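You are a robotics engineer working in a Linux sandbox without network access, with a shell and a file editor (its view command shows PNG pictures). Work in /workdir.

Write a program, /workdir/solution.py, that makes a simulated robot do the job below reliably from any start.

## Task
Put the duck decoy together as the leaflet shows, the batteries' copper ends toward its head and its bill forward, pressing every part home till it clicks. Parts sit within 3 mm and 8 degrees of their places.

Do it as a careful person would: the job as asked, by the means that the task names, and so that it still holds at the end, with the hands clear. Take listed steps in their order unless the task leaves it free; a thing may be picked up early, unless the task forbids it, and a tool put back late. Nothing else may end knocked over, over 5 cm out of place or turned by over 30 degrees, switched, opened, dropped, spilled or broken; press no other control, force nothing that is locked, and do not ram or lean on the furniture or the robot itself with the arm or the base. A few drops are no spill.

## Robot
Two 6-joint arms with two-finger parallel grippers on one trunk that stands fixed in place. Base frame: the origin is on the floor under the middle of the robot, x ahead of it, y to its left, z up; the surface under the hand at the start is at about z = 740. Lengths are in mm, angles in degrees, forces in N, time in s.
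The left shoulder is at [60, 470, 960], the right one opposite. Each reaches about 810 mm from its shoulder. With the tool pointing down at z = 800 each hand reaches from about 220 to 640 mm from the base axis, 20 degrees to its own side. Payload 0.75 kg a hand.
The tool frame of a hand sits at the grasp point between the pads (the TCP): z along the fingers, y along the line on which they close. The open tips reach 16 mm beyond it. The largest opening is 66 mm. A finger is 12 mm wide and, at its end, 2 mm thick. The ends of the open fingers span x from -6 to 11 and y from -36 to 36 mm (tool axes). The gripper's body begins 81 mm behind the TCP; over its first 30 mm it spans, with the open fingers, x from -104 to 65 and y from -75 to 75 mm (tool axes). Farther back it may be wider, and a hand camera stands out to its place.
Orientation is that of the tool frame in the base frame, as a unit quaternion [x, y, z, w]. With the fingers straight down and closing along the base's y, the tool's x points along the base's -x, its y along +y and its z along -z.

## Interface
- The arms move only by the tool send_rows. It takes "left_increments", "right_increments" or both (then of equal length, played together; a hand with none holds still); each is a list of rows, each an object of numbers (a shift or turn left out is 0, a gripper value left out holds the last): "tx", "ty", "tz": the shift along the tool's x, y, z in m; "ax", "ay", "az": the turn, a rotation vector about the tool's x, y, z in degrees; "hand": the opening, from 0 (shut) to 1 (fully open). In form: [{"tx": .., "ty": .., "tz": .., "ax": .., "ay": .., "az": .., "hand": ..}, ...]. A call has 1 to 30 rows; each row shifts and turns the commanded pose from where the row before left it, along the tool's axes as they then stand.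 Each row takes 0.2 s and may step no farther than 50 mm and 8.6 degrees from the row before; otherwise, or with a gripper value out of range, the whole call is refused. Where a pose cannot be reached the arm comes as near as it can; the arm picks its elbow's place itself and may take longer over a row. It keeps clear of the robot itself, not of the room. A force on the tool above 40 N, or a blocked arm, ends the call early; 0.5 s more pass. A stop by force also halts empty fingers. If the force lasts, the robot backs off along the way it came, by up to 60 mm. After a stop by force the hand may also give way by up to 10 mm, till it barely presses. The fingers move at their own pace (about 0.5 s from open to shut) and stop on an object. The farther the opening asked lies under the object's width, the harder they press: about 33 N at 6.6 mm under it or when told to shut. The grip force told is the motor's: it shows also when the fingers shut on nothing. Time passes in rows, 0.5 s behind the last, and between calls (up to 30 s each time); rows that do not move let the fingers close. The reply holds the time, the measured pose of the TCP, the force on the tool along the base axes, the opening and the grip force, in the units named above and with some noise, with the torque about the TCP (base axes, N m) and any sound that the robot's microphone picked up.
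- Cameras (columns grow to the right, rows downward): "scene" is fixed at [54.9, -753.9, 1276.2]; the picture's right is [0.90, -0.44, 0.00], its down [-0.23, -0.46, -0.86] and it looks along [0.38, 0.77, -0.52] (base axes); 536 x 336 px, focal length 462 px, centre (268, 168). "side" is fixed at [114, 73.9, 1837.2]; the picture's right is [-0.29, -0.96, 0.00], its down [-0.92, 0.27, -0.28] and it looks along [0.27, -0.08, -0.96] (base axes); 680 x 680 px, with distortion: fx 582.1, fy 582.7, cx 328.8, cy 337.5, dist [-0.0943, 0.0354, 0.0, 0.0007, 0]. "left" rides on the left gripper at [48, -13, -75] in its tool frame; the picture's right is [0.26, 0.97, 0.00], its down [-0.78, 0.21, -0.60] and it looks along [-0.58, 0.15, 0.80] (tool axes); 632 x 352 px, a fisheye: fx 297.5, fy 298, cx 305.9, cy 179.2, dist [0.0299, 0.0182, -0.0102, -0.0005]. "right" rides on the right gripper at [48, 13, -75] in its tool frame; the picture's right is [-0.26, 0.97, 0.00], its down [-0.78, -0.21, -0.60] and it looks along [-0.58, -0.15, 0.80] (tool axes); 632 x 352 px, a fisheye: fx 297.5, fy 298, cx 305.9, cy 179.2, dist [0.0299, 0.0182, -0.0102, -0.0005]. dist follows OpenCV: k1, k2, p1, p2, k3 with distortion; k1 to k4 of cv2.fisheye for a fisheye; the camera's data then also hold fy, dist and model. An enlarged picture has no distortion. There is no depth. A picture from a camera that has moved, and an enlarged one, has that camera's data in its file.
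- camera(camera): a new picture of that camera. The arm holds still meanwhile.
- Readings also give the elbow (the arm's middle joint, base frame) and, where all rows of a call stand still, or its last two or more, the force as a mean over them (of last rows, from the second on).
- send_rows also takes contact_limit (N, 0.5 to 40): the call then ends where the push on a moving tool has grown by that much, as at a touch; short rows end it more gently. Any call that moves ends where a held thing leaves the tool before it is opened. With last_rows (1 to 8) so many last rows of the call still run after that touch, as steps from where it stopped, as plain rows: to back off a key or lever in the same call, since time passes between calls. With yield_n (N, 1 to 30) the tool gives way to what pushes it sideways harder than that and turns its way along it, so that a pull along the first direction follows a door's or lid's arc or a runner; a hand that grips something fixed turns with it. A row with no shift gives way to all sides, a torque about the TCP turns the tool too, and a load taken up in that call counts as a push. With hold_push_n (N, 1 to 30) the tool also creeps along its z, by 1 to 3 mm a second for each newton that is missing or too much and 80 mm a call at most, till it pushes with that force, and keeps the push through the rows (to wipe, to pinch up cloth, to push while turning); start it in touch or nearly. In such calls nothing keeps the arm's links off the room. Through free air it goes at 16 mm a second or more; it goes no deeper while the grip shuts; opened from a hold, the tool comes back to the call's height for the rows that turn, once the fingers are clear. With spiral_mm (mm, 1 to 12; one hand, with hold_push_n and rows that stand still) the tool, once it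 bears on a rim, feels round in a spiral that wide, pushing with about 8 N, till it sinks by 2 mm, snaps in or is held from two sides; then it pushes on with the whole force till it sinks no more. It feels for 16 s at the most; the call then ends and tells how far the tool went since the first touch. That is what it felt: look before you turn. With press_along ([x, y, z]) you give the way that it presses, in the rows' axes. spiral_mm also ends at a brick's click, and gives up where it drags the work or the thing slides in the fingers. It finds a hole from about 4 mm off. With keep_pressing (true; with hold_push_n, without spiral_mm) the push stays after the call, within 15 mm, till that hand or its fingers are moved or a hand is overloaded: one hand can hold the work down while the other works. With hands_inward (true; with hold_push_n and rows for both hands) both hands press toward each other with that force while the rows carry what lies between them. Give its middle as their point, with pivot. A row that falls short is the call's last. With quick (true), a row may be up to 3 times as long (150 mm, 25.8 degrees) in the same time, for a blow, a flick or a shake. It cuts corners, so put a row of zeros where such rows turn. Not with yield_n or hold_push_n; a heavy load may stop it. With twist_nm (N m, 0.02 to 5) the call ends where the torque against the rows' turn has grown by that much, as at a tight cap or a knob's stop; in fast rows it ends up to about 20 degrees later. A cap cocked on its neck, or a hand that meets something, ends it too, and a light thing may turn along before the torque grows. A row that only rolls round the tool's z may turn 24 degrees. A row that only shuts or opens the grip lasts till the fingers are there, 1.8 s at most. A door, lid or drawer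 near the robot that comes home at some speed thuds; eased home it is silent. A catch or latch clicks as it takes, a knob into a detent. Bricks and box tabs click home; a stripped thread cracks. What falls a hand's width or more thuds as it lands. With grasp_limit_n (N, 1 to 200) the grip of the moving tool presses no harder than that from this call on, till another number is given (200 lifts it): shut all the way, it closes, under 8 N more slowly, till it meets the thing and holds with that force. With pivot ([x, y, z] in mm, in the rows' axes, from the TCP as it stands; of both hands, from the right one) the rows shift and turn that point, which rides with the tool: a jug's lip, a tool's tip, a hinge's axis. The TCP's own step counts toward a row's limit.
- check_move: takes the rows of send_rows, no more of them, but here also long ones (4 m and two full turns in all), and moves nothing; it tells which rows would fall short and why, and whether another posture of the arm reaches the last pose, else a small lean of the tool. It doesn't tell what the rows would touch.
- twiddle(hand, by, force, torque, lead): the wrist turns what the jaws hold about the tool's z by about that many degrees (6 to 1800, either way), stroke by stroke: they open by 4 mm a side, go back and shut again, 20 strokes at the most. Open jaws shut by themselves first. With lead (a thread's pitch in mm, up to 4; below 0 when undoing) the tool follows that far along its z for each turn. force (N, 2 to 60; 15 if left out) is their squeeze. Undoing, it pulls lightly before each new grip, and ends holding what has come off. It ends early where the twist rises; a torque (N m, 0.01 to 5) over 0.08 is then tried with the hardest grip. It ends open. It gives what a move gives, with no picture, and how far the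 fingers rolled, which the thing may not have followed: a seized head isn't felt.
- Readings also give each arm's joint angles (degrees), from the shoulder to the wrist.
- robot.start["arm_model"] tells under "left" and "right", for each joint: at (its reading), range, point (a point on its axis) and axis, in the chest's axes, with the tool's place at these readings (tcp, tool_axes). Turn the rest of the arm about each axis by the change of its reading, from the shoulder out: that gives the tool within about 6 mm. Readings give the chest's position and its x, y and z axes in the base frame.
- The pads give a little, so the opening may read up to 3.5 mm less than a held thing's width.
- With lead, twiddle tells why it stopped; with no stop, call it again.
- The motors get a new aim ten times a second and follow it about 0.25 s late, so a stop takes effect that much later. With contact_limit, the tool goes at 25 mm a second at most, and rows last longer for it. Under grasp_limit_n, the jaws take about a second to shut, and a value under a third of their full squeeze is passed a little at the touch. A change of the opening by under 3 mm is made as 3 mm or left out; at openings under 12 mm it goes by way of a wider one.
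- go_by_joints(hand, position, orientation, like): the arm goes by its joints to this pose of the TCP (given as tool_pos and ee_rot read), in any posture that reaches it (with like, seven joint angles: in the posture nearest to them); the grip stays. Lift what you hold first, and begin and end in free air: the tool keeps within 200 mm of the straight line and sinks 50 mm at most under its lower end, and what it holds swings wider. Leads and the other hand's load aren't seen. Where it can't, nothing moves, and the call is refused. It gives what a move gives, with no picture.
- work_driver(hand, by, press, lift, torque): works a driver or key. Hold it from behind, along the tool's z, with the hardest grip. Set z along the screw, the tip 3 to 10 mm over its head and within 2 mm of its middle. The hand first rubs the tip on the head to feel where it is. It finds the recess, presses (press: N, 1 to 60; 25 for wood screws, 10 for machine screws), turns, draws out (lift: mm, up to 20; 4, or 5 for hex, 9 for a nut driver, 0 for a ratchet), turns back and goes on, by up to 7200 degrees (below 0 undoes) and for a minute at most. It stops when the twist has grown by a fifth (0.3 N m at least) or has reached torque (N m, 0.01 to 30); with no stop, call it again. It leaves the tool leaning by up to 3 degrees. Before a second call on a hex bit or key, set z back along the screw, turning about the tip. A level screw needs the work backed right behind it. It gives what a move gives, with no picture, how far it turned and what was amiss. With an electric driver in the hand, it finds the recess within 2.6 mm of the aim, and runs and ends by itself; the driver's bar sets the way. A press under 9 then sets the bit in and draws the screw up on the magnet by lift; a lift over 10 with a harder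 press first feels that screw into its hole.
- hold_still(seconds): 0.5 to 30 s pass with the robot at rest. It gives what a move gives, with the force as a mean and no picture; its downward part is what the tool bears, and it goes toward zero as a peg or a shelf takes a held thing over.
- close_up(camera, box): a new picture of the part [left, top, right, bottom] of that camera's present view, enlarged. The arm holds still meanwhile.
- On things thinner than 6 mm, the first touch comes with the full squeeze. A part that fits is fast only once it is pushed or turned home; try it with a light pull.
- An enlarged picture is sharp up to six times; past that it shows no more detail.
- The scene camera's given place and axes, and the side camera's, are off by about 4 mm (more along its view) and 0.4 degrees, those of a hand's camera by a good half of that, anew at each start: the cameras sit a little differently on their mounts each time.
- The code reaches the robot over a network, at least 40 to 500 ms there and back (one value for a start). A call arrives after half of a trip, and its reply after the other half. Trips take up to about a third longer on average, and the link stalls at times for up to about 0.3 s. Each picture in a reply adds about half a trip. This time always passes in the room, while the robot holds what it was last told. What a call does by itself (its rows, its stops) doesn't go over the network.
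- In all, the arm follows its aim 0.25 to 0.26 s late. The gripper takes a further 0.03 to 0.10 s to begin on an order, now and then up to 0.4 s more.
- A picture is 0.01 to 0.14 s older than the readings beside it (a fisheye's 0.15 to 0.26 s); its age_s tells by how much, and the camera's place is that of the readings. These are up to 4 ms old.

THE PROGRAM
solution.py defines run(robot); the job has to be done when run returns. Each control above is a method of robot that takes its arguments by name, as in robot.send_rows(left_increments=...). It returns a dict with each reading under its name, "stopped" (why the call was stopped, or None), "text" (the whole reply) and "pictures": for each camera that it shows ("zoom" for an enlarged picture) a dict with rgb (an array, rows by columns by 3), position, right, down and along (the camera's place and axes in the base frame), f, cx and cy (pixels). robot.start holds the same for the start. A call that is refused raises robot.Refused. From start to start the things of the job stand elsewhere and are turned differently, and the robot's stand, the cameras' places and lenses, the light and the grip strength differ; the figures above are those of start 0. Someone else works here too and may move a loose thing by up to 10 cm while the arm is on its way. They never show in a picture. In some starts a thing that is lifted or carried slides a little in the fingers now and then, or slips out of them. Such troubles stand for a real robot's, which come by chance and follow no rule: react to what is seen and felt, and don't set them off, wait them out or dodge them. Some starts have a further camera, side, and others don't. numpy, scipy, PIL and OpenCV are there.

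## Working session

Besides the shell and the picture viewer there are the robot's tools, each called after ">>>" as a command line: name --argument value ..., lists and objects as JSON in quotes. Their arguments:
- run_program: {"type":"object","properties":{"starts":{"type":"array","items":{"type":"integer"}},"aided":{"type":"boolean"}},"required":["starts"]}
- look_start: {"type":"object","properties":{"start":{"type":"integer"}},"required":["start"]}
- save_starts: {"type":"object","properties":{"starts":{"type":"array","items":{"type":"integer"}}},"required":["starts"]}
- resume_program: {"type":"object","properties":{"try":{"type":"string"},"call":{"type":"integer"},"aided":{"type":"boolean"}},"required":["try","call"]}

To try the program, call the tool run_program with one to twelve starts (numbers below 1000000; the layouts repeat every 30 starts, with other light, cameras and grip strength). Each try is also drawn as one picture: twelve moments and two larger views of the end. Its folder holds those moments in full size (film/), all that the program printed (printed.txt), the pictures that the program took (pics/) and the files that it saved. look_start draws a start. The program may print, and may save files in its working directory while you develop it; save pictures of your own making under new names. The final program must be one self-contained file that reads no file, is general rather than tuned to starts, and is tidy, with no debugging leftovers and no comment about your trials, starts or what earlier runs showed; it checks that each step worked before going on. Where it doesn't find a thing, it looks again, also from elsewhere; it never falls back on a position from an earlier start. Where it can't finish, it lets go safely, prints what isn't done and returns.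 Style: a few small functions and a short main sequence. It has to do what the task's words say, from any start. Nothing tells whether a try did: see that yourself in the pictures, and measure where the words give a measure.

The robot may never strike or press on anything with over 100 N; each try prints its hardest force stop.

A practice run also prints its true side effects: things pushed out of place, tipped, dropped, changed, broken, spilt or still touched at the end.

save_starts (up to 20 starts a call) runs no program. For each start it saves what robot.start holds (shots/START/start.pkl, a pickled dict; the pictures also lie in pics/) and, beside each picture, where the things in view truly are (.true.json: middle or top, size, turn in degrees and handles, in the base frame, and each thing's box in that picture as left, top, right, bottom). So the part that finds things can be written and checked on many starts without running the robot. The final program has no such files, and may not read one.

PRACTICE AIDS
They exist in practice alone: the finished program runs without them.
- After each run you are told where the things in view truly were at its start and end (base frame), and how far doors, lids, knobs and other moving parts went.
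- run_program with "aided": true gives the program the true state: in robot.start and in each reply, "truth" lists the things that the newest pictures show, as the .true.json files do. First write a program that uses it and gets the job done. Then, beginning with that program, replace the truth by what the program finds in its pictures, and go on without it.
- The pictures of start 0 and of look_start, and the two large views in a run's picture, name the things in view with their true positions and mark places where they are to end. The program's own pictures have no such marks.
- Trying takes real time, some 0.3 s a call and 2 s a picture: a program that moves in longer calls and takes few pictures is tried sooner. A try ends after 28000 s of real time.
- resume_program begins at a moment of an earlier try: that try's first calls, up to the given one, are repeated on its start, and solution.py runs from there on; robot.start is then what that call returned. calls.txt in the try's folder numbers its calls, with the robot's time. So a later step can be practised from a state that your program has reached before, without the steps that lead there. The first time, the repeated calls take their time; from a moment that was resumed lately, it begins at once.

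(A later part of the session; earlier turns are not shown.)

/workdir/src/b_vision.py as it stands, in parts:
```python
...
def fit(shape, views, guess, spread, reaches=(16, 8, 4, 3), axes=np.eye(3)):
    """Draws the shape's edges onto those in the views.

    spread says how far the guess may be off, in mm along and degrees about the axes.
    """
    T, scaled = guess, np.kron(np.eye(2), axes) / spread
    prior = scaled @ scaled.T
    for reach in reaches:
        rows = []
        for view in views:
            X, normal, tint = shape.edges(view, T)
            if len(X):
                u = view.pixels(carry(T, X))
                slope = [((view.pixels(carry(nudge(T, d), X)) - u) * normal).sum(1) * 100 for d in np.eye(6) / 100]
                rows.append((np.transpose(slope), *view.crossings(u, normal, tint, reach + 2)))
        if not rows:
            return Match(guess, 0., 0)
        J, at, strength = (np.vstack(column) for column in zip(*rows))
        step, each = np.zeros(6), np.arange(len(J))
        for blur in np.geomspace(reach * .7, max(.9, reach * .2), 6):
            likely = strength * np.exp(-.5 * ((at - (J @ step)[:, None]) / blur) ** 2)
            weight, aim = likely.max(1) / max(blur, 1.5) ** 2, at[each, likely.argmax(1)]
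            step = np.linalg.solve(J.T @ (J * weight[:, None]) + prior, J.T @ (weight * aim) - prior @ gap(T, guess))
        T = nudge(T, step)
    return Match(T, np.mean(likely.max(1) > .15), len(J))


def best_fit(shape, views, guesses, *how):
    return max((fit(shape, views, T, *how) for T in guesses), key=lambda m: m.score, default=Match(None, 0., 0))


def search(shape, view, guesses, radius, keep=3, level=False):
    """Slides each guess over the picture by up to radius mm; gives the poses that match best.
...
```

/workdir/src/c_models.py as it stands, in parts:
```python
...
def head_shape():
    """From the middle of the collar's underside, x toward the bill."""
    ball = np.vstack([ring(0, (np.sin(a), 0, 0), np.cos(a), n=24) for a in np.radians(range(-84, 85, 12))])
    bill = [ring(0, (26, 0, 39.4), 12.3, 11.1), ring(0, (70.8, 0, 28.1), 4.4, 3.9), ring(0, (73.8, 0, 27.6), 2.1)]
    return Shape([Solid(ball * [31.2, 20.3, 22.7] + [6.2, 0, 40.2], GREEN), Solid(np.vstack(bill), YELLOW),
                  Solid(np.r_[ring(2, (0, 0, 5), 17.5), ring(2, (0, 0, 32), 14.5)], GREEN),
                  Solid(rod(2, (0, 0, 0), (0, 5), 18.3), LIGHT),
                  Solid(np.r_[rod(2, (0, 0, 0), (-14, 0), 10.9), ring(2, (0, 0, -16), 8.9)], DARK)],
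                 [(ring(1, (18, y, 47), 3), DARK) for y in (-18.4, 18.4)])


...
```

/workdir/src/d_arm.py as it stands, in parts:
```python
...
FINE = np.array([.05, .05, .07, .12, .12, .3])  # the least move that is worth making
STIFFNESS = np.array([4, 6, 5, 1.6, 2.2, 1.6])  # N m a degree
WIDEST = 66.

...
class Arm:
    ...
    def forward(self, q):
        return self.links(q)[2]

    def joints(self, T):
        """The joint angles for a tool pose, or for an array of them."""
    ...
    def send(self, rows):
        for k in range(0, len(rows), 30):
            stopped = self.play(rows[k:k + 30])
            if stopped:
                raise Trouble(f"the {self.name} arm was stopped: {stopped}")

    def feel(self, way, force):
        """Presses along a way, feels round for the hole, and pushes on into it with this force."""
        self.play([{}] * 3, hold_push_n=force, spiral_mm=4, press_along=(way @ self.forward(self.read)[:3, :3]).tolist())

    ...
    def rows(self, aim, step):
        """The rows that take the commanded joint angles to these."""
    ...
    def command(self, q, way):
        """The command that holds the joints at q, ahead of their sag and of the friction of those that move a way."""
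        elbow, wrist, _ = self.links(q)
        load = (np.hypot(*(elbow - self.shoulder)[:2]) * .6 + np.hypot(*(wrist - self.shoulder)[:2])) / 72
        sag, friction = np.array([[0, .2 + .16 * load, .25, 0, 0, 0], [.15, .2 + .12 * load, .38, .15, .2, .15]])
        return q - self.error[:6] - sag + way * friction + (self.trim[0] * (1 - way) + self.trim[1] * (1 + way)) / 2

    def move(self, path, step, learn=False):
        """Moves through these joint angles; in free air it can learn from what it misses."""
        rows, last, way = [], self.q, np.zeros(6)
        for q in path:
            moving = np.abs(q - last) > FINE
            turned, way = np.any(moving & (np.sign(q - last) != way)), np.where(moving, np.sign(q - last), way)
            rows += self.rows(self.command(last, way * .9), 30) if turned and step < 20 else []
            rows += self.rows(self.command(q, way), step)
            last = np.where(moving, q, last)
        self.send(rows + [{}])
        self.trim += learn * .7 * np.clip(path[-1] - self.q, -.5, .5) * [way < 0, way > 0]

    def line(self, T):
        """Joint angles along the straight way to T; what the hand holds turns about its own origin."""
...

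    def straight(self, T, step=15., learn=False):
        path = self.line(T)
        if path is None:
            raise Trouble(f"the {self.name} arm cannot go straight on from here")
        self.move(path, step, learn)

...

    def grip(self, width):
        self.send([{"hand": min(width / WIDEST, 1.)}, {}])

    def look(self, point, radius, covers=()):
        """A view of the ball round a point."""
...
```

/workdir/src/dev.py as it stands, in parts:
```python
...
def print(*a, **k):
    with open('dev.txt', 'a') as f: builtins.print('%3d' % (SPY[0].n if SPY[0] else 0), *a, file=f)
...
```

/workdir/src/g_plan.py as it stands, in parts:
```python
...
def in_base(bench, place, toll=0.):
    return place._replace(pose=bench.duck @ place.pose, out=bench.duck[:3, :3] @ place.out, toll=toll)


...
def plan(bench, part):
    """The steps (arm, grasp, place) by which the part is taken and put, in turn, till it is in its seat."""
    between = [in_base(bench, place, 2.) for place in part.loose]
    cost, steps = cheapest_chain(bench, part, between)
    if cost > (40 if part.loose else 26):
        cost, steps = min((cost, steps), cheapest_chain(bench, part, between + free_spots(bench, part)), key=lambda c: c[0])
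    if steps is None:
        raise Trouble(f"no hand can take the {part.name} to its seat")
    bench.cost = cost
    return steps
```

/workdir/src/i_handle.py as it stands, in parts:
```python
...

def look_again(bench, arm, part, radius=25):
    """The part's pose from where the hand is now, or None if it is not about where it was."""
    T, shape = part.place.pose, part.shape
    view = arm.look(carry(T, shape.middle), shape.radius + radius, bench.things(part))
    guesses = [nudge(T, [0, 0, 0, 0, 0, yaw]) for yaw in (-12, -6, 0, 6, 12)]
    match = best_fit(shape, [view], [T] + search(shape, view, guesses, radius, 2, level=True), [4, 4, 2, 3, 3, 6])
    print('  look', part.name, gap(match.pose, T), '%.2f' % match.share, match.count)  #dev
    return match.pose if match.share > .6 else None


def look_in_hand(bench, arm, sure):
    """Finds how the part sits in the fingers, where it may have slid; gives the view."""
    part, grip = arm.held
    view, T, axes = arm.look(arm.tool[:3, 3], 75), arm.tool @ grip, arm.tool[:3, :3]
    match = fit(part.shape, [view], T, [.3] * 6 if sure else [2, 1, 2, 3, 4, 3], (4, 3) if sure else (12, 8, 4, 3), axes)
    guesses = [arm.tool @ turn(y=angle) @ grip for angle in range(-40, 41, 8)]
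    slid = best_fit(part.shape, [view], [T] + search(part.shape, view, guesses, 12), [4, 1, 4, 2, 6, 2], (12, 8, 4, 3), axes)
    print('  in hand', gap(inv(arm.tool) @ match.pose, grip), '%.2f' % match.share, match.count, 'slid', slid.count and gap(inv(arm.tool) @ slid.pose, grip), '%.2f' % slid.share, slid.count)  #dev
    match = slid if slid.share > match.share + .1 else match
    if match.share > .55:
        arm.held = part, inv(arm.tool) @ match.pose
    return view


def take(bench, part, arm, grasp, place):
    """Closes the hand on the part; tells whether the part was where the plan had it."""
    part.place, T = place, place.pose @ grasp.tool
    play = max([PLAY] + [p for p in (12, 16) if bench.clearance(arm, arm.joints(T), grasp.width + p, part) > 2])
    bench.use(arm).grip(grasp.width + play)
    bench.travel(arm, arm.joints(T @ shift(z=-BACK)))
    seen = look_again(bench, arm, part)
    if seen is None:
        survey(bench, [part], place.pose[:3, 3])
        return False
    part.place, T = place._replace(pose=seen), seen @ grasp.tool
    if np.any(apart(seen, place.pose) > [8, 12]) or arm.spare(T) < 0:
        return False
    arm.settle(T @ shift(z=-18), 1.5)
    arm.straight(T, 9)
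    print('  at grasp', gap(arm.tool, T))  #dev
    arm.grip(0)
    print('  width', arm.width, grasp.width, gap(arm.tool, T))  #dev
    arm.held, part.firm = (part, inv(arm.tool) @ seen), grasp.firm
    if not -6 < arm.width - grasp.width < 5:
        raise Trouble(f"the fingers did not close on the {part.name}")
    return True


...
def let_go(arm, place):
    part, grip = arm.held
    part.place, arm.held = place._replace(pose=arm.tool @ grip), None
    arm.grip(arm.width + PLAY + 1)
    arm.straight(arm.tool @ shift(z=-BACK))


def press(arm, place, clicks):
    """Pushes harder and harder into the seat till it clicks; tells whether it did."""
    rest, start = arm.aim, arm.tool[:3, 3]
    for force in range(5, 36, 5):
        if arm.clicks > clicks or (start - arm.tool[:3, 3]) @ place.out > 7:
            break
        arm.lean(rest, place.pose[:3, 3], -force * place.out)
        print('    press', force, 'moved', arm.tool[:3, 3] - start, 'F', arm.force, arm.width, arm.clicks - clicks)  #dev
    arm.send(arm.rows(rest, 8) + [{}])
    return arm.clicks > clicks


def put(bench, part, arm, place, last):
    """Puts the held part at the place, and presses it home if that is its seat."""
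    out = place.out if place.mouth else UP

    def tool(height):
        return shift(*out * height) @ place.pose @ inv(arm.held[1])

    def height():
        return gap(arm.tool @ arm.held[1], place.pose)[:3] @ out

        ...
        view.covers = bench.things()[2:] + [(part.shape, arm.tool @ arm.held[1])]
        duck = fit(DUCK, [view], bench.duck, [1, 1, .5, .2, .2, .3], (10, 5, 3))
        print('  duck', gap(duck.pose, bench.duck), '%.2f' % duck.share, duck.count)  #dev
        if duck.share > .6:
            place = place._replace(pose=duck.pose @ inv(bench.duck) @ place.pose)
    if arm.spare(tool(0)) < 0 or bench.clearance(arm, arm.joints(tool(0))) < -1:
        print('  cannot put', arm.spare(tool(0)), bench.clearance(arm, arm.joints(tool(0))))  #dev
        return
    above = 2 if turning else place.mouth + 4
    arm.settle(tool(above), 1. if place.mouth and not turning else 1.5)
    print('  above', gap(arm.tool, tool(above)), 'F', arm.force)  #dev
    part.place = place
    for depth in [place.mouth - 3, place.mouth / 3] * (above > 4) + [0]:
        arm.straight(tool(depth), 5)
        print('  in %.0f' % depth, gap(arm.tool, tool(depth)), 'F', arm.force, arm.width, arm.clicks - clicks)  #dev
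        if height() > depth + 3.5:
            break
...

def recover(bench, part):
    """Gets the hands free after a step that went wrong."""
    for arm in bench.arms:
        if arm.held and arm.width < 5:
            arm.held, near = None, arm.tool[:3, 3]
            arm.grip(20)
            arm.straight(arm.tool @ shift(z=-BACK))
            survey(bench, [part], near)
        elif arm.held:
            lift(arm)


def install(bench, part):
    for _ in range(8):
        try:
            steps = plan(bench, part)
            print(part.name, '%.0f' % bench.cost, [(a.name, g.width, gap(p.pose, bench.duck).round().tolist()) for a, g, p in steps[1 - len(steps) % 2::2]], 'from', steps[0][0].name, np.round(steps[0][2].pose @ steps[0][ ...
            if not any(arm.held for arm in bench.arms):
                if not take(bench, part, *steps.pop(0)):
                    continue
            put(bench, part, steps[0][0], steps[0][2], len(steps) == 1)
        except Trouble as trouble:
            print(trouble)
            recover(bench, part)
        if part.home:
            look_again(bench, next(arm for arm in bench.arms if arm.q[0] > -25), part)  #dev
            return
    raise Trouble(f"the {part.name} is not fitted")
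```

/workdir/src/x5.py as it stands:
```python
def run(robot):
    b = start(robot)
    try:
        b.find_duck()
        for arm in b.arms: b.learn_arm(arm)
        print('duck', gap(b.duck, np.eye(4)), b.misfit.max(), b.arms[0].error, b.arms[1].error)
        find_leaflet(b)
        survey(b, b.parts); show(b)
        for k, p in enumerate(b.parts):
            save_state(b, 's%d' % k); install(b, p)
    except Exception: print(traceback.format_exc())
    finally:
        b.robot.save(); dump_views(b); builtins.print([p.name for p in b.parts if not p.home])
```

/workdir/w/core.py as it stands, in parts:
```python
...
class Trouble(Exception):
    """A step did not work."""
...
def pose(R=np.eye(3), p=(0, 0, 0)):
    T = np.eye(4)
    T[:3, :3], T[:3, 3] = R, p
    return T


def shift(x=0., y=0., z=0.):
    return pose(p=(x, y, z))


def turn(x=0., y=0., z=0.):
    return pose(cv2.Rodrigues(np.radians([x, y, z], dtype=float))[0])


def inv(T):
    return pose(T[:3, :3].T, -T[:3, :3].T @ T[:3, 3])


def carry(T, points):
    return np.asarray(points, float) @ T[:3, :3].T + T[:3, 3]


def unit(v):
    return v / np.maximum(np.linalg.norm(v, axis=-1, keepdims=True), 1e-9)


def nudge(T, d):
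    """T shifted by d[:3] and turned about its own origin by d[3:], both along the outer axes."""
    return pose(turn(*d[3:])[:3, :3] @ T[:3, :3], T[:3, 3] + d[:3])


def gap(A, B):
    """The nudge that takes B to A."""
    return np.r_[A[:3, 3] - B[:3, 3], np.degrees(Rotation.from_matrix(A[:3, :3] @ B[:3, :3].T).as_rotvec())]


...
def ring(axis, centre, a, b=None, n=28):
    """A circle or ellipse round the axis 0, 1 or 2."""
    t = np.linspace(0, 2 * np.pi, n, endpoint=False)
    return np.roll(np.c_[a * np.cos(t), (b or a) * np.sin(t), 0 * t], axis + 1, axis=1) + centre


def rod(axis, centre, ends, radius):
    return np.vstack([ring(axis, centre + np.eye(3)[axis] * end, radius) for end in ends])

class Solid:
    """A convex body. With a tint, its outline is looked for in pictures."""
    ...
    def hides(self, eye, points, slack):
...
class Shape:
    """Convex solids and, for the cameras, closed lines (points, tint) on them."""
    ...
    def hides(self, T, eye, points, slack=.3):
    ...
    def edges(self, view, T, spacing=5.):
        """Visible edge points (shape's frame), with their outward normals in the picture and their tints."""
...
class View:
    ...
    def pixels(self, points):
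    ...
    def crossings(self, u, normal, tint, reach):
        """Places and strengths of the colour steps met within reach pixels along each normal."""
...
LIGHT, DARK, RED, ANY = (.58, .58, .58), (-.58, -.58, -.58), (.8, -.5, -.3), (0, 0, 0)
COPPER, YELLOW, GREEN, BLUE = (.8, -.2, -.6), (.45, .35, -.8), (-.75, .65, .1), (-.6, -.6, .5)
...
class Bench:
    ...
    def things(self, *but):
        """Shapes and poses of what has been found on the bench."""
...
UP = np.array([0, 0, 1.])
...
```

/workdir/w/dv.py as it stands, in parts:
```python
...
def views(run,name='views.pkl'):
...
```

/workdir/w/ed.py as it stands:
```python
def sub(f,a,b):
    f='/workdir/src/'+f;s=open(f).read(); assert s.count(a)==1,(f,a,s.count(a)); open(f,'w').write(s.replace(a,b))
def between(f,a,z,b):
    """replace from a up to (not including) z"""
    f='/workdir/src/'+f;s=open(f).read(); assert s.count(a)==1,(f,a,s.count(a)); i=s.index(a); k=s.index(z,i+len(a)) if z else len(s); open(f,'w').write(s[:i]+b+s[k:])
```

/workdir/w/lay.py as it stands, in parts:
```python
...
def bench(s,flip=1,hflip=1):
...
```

View /workdir/w/a.png

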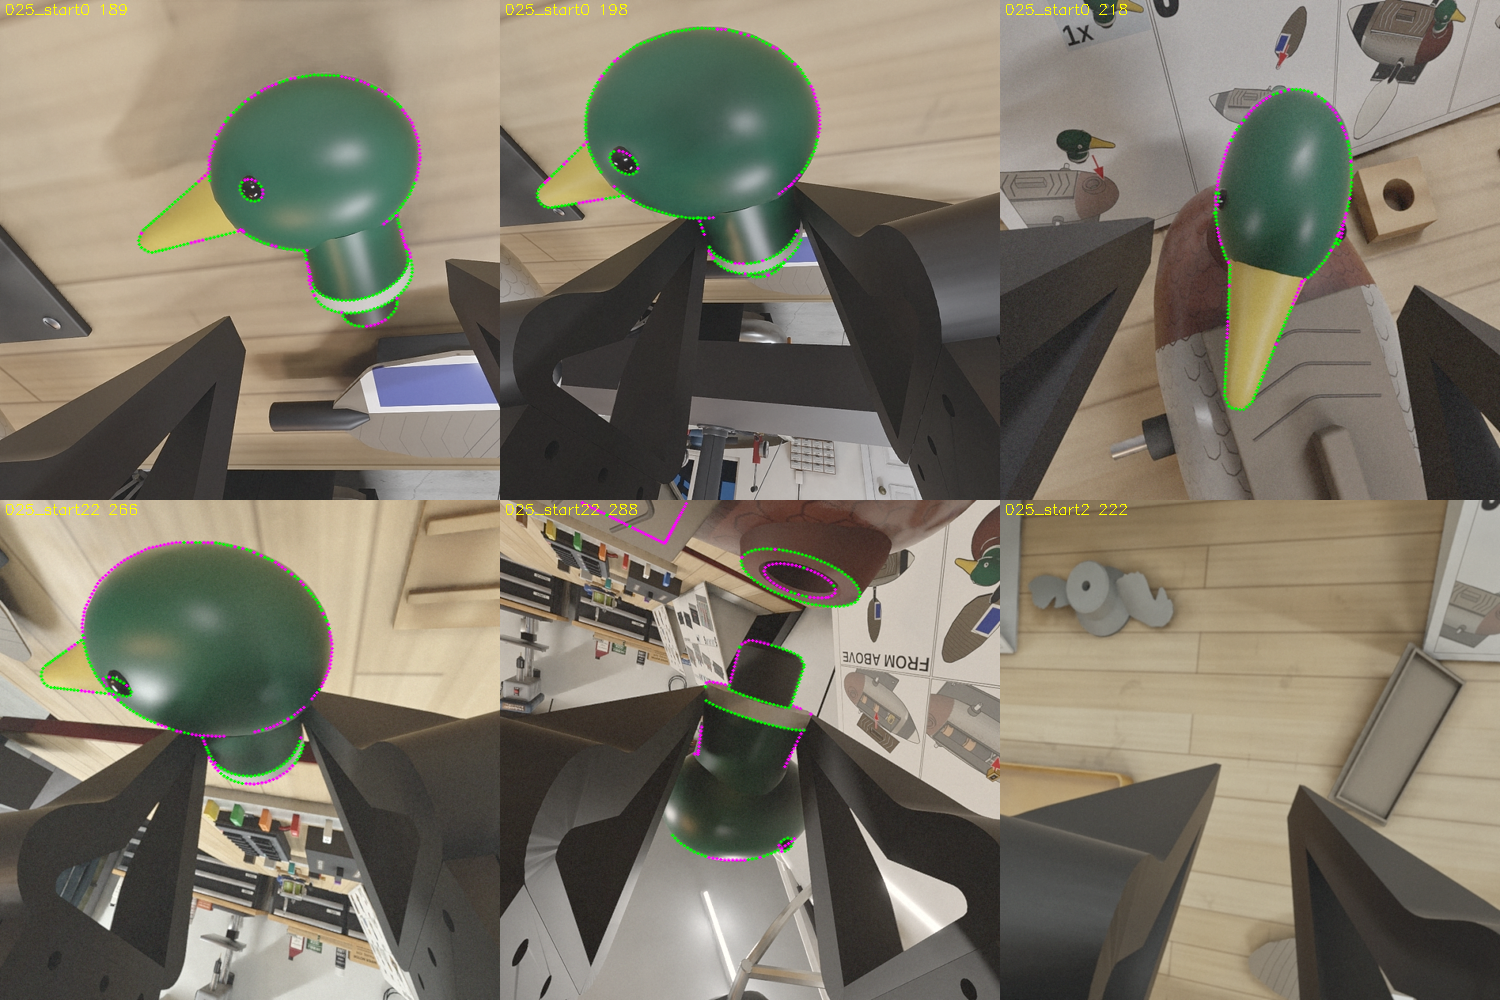

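```bash
cd /workdir/w; export OMP_NUM_THREADS=1 OPENBLAS_NUM_THREADS=1; cat > hm.py <<'E'
from dv import *
from scipy.sparse import lil_matrix
ball = np.vstack([ring(0, (np.sin(a), 0, 0), np.cos(a), n=48) for a in np.radians(np.arange(-87, 88, 6))])
names='a b c cx cz tilt b0y b0z b0h b1y b1z b1h b1x b2x n0 n1 col colh st stl ex ey ez er'.split()
p0=np.array([31.2,20.3,22.7,6.2,40.2,0,12.3,11.1,39.4,4.4,3.9,28.1,70.8,73.8,17.5,14.5,18.3,5,10.9,14,18,18.4,47,3])
def pts(p):
    a,b,c,cx,cz,tilt,b0y,b0z,b0h,b1y,b1z,b1h,b1x,b2x,n0,n1,col,colh,st,stl,ex,ey,ez,er=p
    return [carry(shift(cx,0,cz)@turn(y=tilt),ball*[a,b,c]),np.vstack([ring(0,(26,0,b0h),b0y,b0z),ring(0,(b1x,0,b1h),b1y,b1z),ring(0,(b2x,0,b1h-.5),2.1)]),
      np.r_[ring(2,(0,0,colh),n0,n=48),ring(2,(0,0,32),n1,n=48)],np.r_[ring(2,(0,0,0),col,n=48),ring(2,(0,0,colh),col,n=48)],np.r_[rod(2,(0,0,0),(-stl,0),st),ring(2,(0,0,-stl-2),st-2)],
      ball[::5]*er+[ex,ey,ez],ball[::5]*er+[ex,-ey,ez]]
TN=[GREEN,YELLOW,GREEN,LIGHT,DARK,DARK,DARK]
VS=[]
for run in ['025_start0','025_start14','025_start22','020_start2','020_start5','020_start8','020_start9']:
    V,duck=views(run)
    for v in V:
        if 'HEAD' in v.fits and v.fits['HEAD'][1]>12 and not(run=='025_start0' and v.n>226):
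            v.inward=inv(v.camera);VS.append([v,v.camera@v.fits['HEAD'][0],run])
print(len(VS));p=p0
for it in range(3):
    P=pts(p);S=[Solid(x,t) for x,t in zip(P,TN)];whole=Shape(S);data=[]
    for i,(v,T,run) in enumerate(VS):
        sc=v.f/np.linalg.norm(T[:3,3]-v.eye)
        for k,s in enumerate(S):
            X,n,t=Shape([s]).edges(v,T,8)
            if not len(X): continue
            ok=~whole.hides(T,v.eye,carry(T,X),.2);X,n,t=X[ok],n[ok],t[ok]
            if not len(X): continue
            u=v.pixels(carry(T,X));at,st=v.crossings(u,n,t,8);w=st*np.exp(-.5*(at/max(2,sc*.8))**2);ok=w.max(1)>.3
            if ok.any(): data.append((i,k,(u+n*at[np.arange(len(u)),w.argmax(1)][:,None])[ok],n[ok],sc))
    def res(x):
        P=pts(x[:len(p0)]);out=[]
        for i,k,u,n,sc in data:
            v,T,_=VS[i];T=nudge(T,x[len(p0)+6*i:][:6]);out.append(((u*n).sum(1)-(n@v.pixels(carry(T,P[k])).T).max(1))/max(sc,3))
        return np.r_[np.concatenate(out),(x[:len(p0)]-p0)*.05,(x[len(p0)+0:])*.01,(x[16]-18.3)*3]
    N=sum(len(d[2]) for d in data);x0=np.r_[p,np.zeros(6*len(VS))];Sp=lil_matrix((N+len(x0)+1,len(x0)));Sp[:N,:len(p0)]=1;r=0
    for i,k,u,n,sc in data: Sp[r:r+len(u),len(p0)+6*i:len(p0)+6*i+6]=1;r+=len(u)
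    for j in range(len(x0)): Sp[N+j,j]=1
    Sp[-1,16]=1
    R_=least_squares(res,x0,jac_sparsity=Sp,loss='soft_l1',f_scale=.15,max_nfev=12,x_scale='jac');p=R_.x[:len(p0)]
    for i,V in enumerate(VS): V[1]=nudge(V[1],R_.x[len(p0)+6*i:][:6])
    print(np.median(abs(res(x0)[:N])),np.median(abs(R_.fun[:N])),dict(zip(names,p.round(1).tolist())))
ks=np.concatenate([[d[1]]*len(d[2]) for d in data]);print([(k,(ks==k).sum(),np.median(abs(R_.fun[:N][ks==k])).round(2)) for k in range(7)])
for v,T,run in VS:
    if run[:3]=='025': print(run,v.n,gap(inv(v.tool)@T,inv(v.tool)@v.camera@v.fits['HEAD'][0]))
E
time python3 hm.py
```

```text
Traceback (most recent call last):
  File "/workdir/w/hm.py", line 16, in <module>
    if 'HEAD' in v.fits and v.fits['HEAD'][1]>12 and not(run=='025_start0' and v.n>226):
                 ^^^^^^
AttributeError: 'View' object has no attribute 'fits'

real	0m4.369s
user	0m3.737s
sys	0m0.585s
```

```bash
cd /workdir/w; export OMP_NUM_THREADS=1 OPENBLAS_NUM_THREADS=1; sed -i "s/,'020_start2','020_start5','020_start8','020_start9'\]/,'025_start2']/" hm.py; time python3 hm.py
```

```text
20
0.16318652086214608 0.11296161492446555 {'a': 31.0, 'b': 20.4, 'c': 22.5, 'cx': 6.3, 'cz': 40.2, 'tilt': 1.0, 'b0y': 12.3, 'b0z': 11.1, 'b0h': 39.5, 'b1y': 4.1, 'b1z': 3.8, 'b1h': 28.1, 'b1x': 70.9, 'b2x': 73.7, 'n0': 17.5, 'n1': 14.3, 'col': 18.3, 'colh': 5.2, 'st': 10.8, 'stl': 14.0, 'ex': 18.0, 'ey': 17.6, 'ez': 47.1, 'er': 2.9}
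0.11694760598534988 0.10612306933061823 {'a': 31.0, 'b': 20.5, 'c': 22.4, 'cx': 6.4, 'cz': 40.2, 'tilt': 1.3, 'b0y': 12.1, 'b0z': 11.2, 'b0h': 39.3, 'b1y': 4.3, 'b1z': 3.8, 'b1h': 28.1, 'b1x': 70.7, 'b2x': 73.6, 'n0': 17.5, 'n1': 14.1, 'col': 18.3, 'colh': 5.2, 'st': 10.8, 'stl': 14.0, 'ex': 17.8, 'ey': 17.0, 'ez': 47.0, 'er': 3.1}
0.11013475927162067 0.10511971079384144 {'a': 31.0, 'b': 20.5, 'c': 22.4, 'cx': 6.4, 'cz': 40.2, 'tilt': 1.3, 'b0y': 12.2, 'b0z': 11.2, 'b0h': 39.3, 'b1y': 4.2, 'b1z': 3.8, 'b1h': 28.1, 'b1x': 70.7, 'b2x': 73.6, 'n0': 17.6, 'n1': 14.0, 'col': 18.4, 'colh': 5.2, 'st': 10.8, 'stl': 14.1, 'ex': 17.9, 'ey': 16.8, 'ez': 47.0, 'er': 3.1}
[(0, np.int64(656), np.float64(0.13)), (1, np.int64(377), np.float64(0.18)), (2, np.int64(233), np.float64(0.1)), (3, np.int64(291), np.float64(0.05)), (4, np.int64(247), np.float64(0.06)), (5, np.int64(71), np.float64(0.12)), (6, np.int64(1), np.float64(0.36))]
025_start0 63 [-0.72 -1.    5.47 -1.22  1.01 -0.51]
025_start0 189 [ 0.12  0.06  0.05 -0.06  0.63  0.01]
025_start0 198 [ 0.14  0.06  0.03 -0.14  0.44  0.03]
025_start0 201 [0.14 0.08 0.06 0.06 0.47 0.03]
025_start0 218 [-0.27 -0.29 -0.49  0.25 -0.93  0.03]
025_start14 51 [-0.74 -0.13  2.74 -0.07  0.09  0.39]
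025_start14 219 [ 0.5  -0.05 -0.52 -0.13  0.19  0.23]
025_start14 227 [ 0.79 -0.47  0.79 -0.84  0.06  0.82]
025_start14 229 [ 0.29 -0.4   2.82 -2.78 -1.13  1.08]
025_start14 238 [-0.1   0.04  0.28 -0.3  -0.21 -0.08]
025_start14 243 [-0.17  0.04  0.44 -0.1  -0.57  0.21]
025_start14 245 [-0.36  0.32  0.98 -1.77 -0.39 -0.88]
025_start14 255 [ 0.06 -0.09  0.28 -0.71  0.08 -0.07]
025_start22 53 [-3.27 -1.34  5.59  1.14  4.22  2.85]
025_start22 259 [0.03 0.06 0.02 0.2  0.22 0.07]
025_start22 269 [-0.04 -0.11  0.05  0.44 -0.09  0.16]
025_start22 278 [-0.09  0.03  0.23 -0.08 -0.26  0.03]
025_start22 285 [-0.16  0.09  0.36  1.84 -0.51  0.72]
025_start22 288 [-0.44  0.39  0.69  2.21 -0.87  0.99]
025_start2 60 [-2.2  -0.42  3.52  0.66  0.4   0.53]
real	0m10.070s
user	0m9.526s
sys	0m0.511s
```

```bash
cd /workdir/w; python3 - <<'E'
from ed import *
sub('c_models.py','ball * [31.2, 20.3, 22.7] + [6.2, 0, 40.2]','ball * [31.1, 20.6, 22.6] + [6.4, 0, 40.2]')
sub('c_models.py','ring(2, (0, 0, 32), 14.5)','ring(2, (0, 0, 32), 14.1)')
sub('c_models.py','for y in (-18.4, 18.4)','for y in (-18.2, 18.2)')
sub('b_vision.py','''                rows.append((np.transpose(slope), *view.crossings(u, normal, tint, reach + 2)))
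''','''                grain = np.maximum(1, view.f / np.linalg.norm(carry(T, X) - view.eye, axis=1) / 4)[:, None]
                at, strength = view.crossings(u, normal, tint, 2 * reach + 2)
                rows.append((np.transpose(slope) / grain, at / grain, strength))
''')
between('d_arm.py','    def straight(self','    def grip(','''    def straight(self, T, step=15.):
        path = self.line(T)
        if path is None:
            raise Trouble(f"the {self.name} arm cannot go straight on from here")
        self.move(path, step)

    def settle(self, T, along, tolerance):
        """Goes straight to T through free air, and works off what friction has left; along one way it matters less."""
        for _ in range(5):
            self.straight(T)
            miss = gap(self.tool, T)
            print('     settle', miss[:3], self.trim[:, :3].round(2).tolist())  #dev
            if np.linalg.norm(np.r_[miss[:3] - .7 * along * (along @ miss[:3]), miss[3:] / 2]) < tolerance:
                break

    def lean(self, T, point, force):
        """Pushes on a point with this force, by leading the soft joints' command past the pose T."""
        q, at = self.joints(T), carry(inv(T), point)
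        slopes = [(carry(self.forward(q + d / 100), at) - point) * 100 for d in np.eye(6)]
        way = np.clip((self.joints(shift(*unit(force) * 2) @ T) - q) / FINE, -1, 1) * force.any()
        self.send(self.rows(self.command(q, way) + np.degrees(slopes @ force) / 1000 / STIFFNESS, 8) + [{}])

''')
sub('d_arm.py','''    def move(self, path, step, learn=False):
        """Moves through these joint angles; in free air it can learn from what it misses."""''','''    def move(self, path, step):
        """Moves through these joint angles; at the pace for free air it learns from what it misses."""''')
sub('d_arm.py','self.trim += learn * .7 *','self.trim += (step == PACE) * .6 *')
sub('d_arm.py','def straight(self, T, step=15.):','def straight(self, T, step=PACE):')
sub('d_arm.py','WIDEST = 66.','WIDEST, PACE = 66., 15  # the jaws\' opening; mm a row in free air near things')
between('i_handle.py','def look_again','def look_in_hand','''def look_again(bench, arm, part, radius=25):
    """The part's pose from where the hand is now, or None if it is not about where it was."""
    place, shape = part.place, part.shape
    view = arm.look(carry(place.pose, shape.middle), shape.radius + radius, bench.things(part))
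    axis, span = (place.out, 10) if place.mouth else (UP, 2)
    guesses = [nudge(place.pose, np.r_[0, 0, 0, axis * 6 * k]) for k in range(-span, span + 1)]
    guesses = [place.pose] + search(shape, view, guesses, radius, span, level=True)
    match = best_fit(shape, [view], guesses, np.r_[4, 4, 2, 3 + 3 * np.abs(axis)])
    print('  look', part.name, gap(match.pose, place.pose), '%.2f' % match.share, match.count)  #dev
    return match.pose if match.share > .6 else None


''')
sub('i_handle.py','arm.settle(T @ shift(z=-18), 1.5)','arm.settle(T @ shift(z=-18), T[:3, 2], 1.5)')
between('i_handle.py','def press(','def put(','''def press(arm, place, forces, done):
    """Pushes the held part into its place harder and harder, till done() says so."""
    grip = arm.held[1]
    start = pose(place.pose[:3, :3], (arm.tool @ grip)[:3, 3])
    for force in [*forces, 0]:
        if not force or not done():
            T = shift(*place.out * (gap(arm.tool @ grip, start)[:3] @ place.out)) @ start
            arm.lean(T @ inv(grip), T[:3, 3], -force * place.out)
            print('    press', force, gap(arm.tool @ grip, place.pose), 'F', arm.force, arm.width, arm.clicks)  #dev


''')
between('i_handle.py','''    above = 2 if turning''','''def recover''','''    if not turning:
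        arm.settle(tool(place.mouth + 4), out, 1. if place.mouth else 1.5)
    print('  above', gap(arm.tool, tool(place.mouth + 4)), 'F', arm.force)  #dev
    part.place = place
    for depth in [place.mouth - 6] * (place.mouth > 0 and not turning) + [0]:
        arm.straight(tool(depth), 5)
        print('  in %.0f' % depth, gap(arm.tool, tool(depth)), 'F', arm.force, arm.width, arm.clicks - clicks)  #dev
        if height() > place.mouth - 3.5:
            break
    if place.mouth:
        for _ in range(2):
            if arm.clicks == clicks and height() > place.mouth - 3.5:
                arm.feel(-out, 8)
                print('  felt', gap(arm.tool, tool(0)), 'F', arm.force, arm.width, arm.clicks - clicks)  #dev
        if arm.clicks == clicks and height() > place.mouth - 3.5:
            raise Trouble(f"the {part.name} caught on its way in")
        press(arm, place, range(8, 45 if last else 15, 6), lambda: arm.clicks > clicks or height() < (-7 if last else 4))
    part.home = last and arm.clicks > clicks
    let_go(arm, place)


''')
between('i_handle.py','def install','\n\n\n' if False else None,'''def install(bench, part):
    upset = False
    for _ in range(8):
        try:
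            if upset:
                recover(bench, part)
            upset, steps = False, plan(bench, part)
            print(part.name, '%.0f' % bench.cost, [(a.name, g.width, gap(p.pose, bench.duck).round().astype(int).tolist()) for a, g, p in steps[1 - len(steps) % 2::2]], 'from', steps[0][0].name, np.round(steps[0][2].pose @ steps[0][1].tool, 1)[:3, 2])  #dev
            if any(arm.held for arm in bench.arms) or take(bench, part, *steps.pop(0)):
                put(bench, part, steps[0][0], steps[0][2], len(steps) == 1)
        except Trouble as trouble:
            print(trouble)
            upset = True
        if part.home:
            look_again(bench, next(arm for arm in bench.arms if arm.q[0] > -25), part)  #dev
            return
    raise Trouble(f"the {part.name} is not fitted")
''')
sub('g_plan.py','in_base(bench, place, 2.) for place in part.loose','in_base(bench, place, 8.) for place in part.loose')
sub('g_plan.py','if cost > (40 if part.loose else 26):','if cost > 26 and not (part.side and steps):')
E
cd ../src; ./build.sh x5.py; cd ../w; export OMP_NUM_THREADS=1 OPENBLAS_NUM_THREADS=1; (python3 lay.py 0 1 2 3 4 5 6 7 8 9 10 11 12 13 14 > l1.txt &  python3 lay.py 15 16 17 18 19 20 21 22 23 24 25 26 27 28 29 > l2.txt; wait); cat l1.txt l2.txt | sed 's/  */ /g'
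```

```text
0 batt 20 Rs 0s batt 19 Rs 0s rece 31 LtLs 2s hatc 12 Ls 0s head 61 RhLhRs 6s wing 12 Ls 0s wing 34 RhRs 0s 
1 batt 30 RtLs 5s batt 31 RtLs 3s rece 31 LtLs 2s hatc 12 Ls 0s head 29 RtLs 1s wing 12 Ls 0s wing 53 RhRhRs 1s 
2 batt 34 RtLs 3s batt 18 Ls 0s rece 32 LtLs 2s hatc 12 Ls 0s head 32 RtLs 1s wing 12 Ls 0s wing 36 RhRs 0s 
3 batt 17 Rs 0s batt 17 Rs 0s rece 38 LtRs 3s hatc 12 Ls 0s head 33 RtLs 2s wing 12 Ls 0s wing 33 RhRs 1s 
4 batt 17 Rs 0s batt 31 RtRs 8s rece 62 LtLtLtRs 14s hatc 12 Ls 0s head 36 RtLs 3s wing 12 Ls 0s wing 34 RhRs 1s 
5 batt 17 Rs 0s batt 16 Rs 0s rece 40 LtRs 3s hatc 12 Ls 0s head 34 RtLs 2s wing 12 Ls 0s wing 33 RhRs 1s 
6 batt 31 RtLs 3s batt 31 RtLs 4s rece 50 LtLtLs 7s hatc 12 Ls 0s head 42 RtLs 3s wing 12 Ls 0s wing 36 RhRs 0s 
7 batt 18 Rs 0s batt 17 Rs 0s rece 47 LtLtLs 9s hatc 12 Ls 0s head 54 RhRhLs 4s wing 12 Ls 0s wing 33 RhRs 1s 
8 batt 23 Rs 0s batt 17 Rs 0s rece 45 LtLtRs 5s hatc 12 Ls 0s head NONE 0s wing 12 Ls 0s wing 34 RhRs 1s 
9 batt 31 RtLs 3s batt 33 RtLs 3s rece NONE 1s hatc 12 Ls 0s head 47 RtLs 2s wing 12 Ls 0s wing 36 RhRs 0s 
10 batt 35 RtLs 1s batt 31 RtLs 3s rece 31 LtLs 2s hatc 12 Ls 0s head 34 LtLs 4s wing 12 Ls 0s wing 36 RhRs 0s 
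11 batt 31 RtLs 2s batt 30 RtLs 4s rece 46 LtLtLs 6s hatc 12 Ls 0s head 20 Ls 0s wing 12 Ls 0s wing 53 RhRhRs 1s 
12 batt 52 RtLtLs 5s batt 24 Ls 0s rece 57 LtLtLs 4s hatc 12 Ls 0s head 32 RtLs 1s wing 12 Ls 0s wing 60 RhRhRs 0s 
13 batt 32 LtLs 5s batt 31 RtLs 4s rece 31 LtLs 2s hatc 12 Ls 0s head 40 RtLs 3s wing 12 Ls 0s wing 36 RhRs 0s 
14 batt 30 RtLs 3s batt 31 RtLs 4s rece 32 LtLs 2s hatc 12 Ls 0s head 40 RtLs 3s wing 12 Ls 0s wing 36 RhRs 0s 
15 batt 17 Rs 0s batt 20 Rs 0s rece 47 LtRtRs 4s hatc 24 Ls 0s head 42 RhRs 2s wing 12 Rs 0s wing 36 RhRs 1s 
16 batt 31 RtLs 3s batt 31 RtLs 4s rece 32 LtLs 2s hatc 12 Ls 0s head 17 Ls 0s wing 12 Ls 0s wing 36 RhRs 0s 
17 batt 17 Rs 0s batt 17 Rs 0s rece 65 LtLtLtRs 8s hatc 12 Ls 0s head 33 RtLs 2s wing 12 Ls 0s wing 33 RhRs 1s 
18 batt 17 Rs 0s batt 17 Rs 0s rece 36 LtRs 2s hatc 12 Ls 0s head 32 RtLs 1s wing 13 Ls 0s wing 33 RhRs 1s 
19 batt 31 RtLs 3s batt 36 RtLs 1s rece 46 LtLtLs 10s hatc 12 Ls 0s head 17 Ls 0s wing 12 Ls 0s wing 36 RhRs 0s 
20 batt 34 RtLs 3s batt 31 RtLs 5s rece 32 LtLs 2s hatc 12 Ls 0s head 40 RtLs 2s wing 12 Ls 0s wing 36 RhRs 0s 
21 batt 32 LtLs 4s batt 31 LtLs 5s rece 31 LtLs 2s hatc 12 Ls 0s head 30 RtLs 1s wing 12 Ls 0s wing 54 LhLhLs 1s 
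22 batt 21 Rs 0s batt 22 Rs 0s rece 49 LtLtRs 4s hatc 18 Ls 0s head 40 RtLs 2s wing 12 Ls 0s wing 34 RhRs 0s 
23 batt 31 RtLs 3s batt 42 RtLs 1s rece 31 LtLs 2s hatc 12 Ls 0s head 43 RtLs 4s wing 12 Ls 0s wing 36 RhRs 0s 
24 batt 31 RtLs 1s batt 31 RtLs 4s rece 32 LtLs 2s hatc 12 Ls 0s head 42 RtLs 1s wing 12 Ls 0s wing 36 RhRs 0s 
25 batt 17 Rs 0s batt 17 Rs 0s rece 32 LtLs 2s hatc 12 Ls 0s head 54 RhRhLs 5s wing 12 Ls 0s wing 33 RhRs 1s 
26 batt 31 RtLs 3s batt 32 RtLs 4s rece 33 LtLs 3s hatc 12 Ls 0s head 30 LtLs 2s wing 12 Ls 0s wing 53 RhRhRs 1s 
27 batt 43 LtLs 9s batt 18 Rs 0s rece 47 LtLtLs 10s hatc 12 Ls 0s head 34 RtLs 3s wing 12 Ls 0s wing 34 RhRs 0s 
28 batt 31 RtLs 2s batt NONE 0s rece 48 LtLtLs 7s hatc 12 Ls 0s head 21 Ls 0s wing 12 Ls 0s wing 55 RhLhLs 1s 
29 batt 43 RtLs 14s batt 31 RtRs 9s rece 47 LtLtLs 10s hatc 12 Ls 0s head 49 RtLtLs 7s wing 12 Ls 0s wing 34 RhRs 0s 
```

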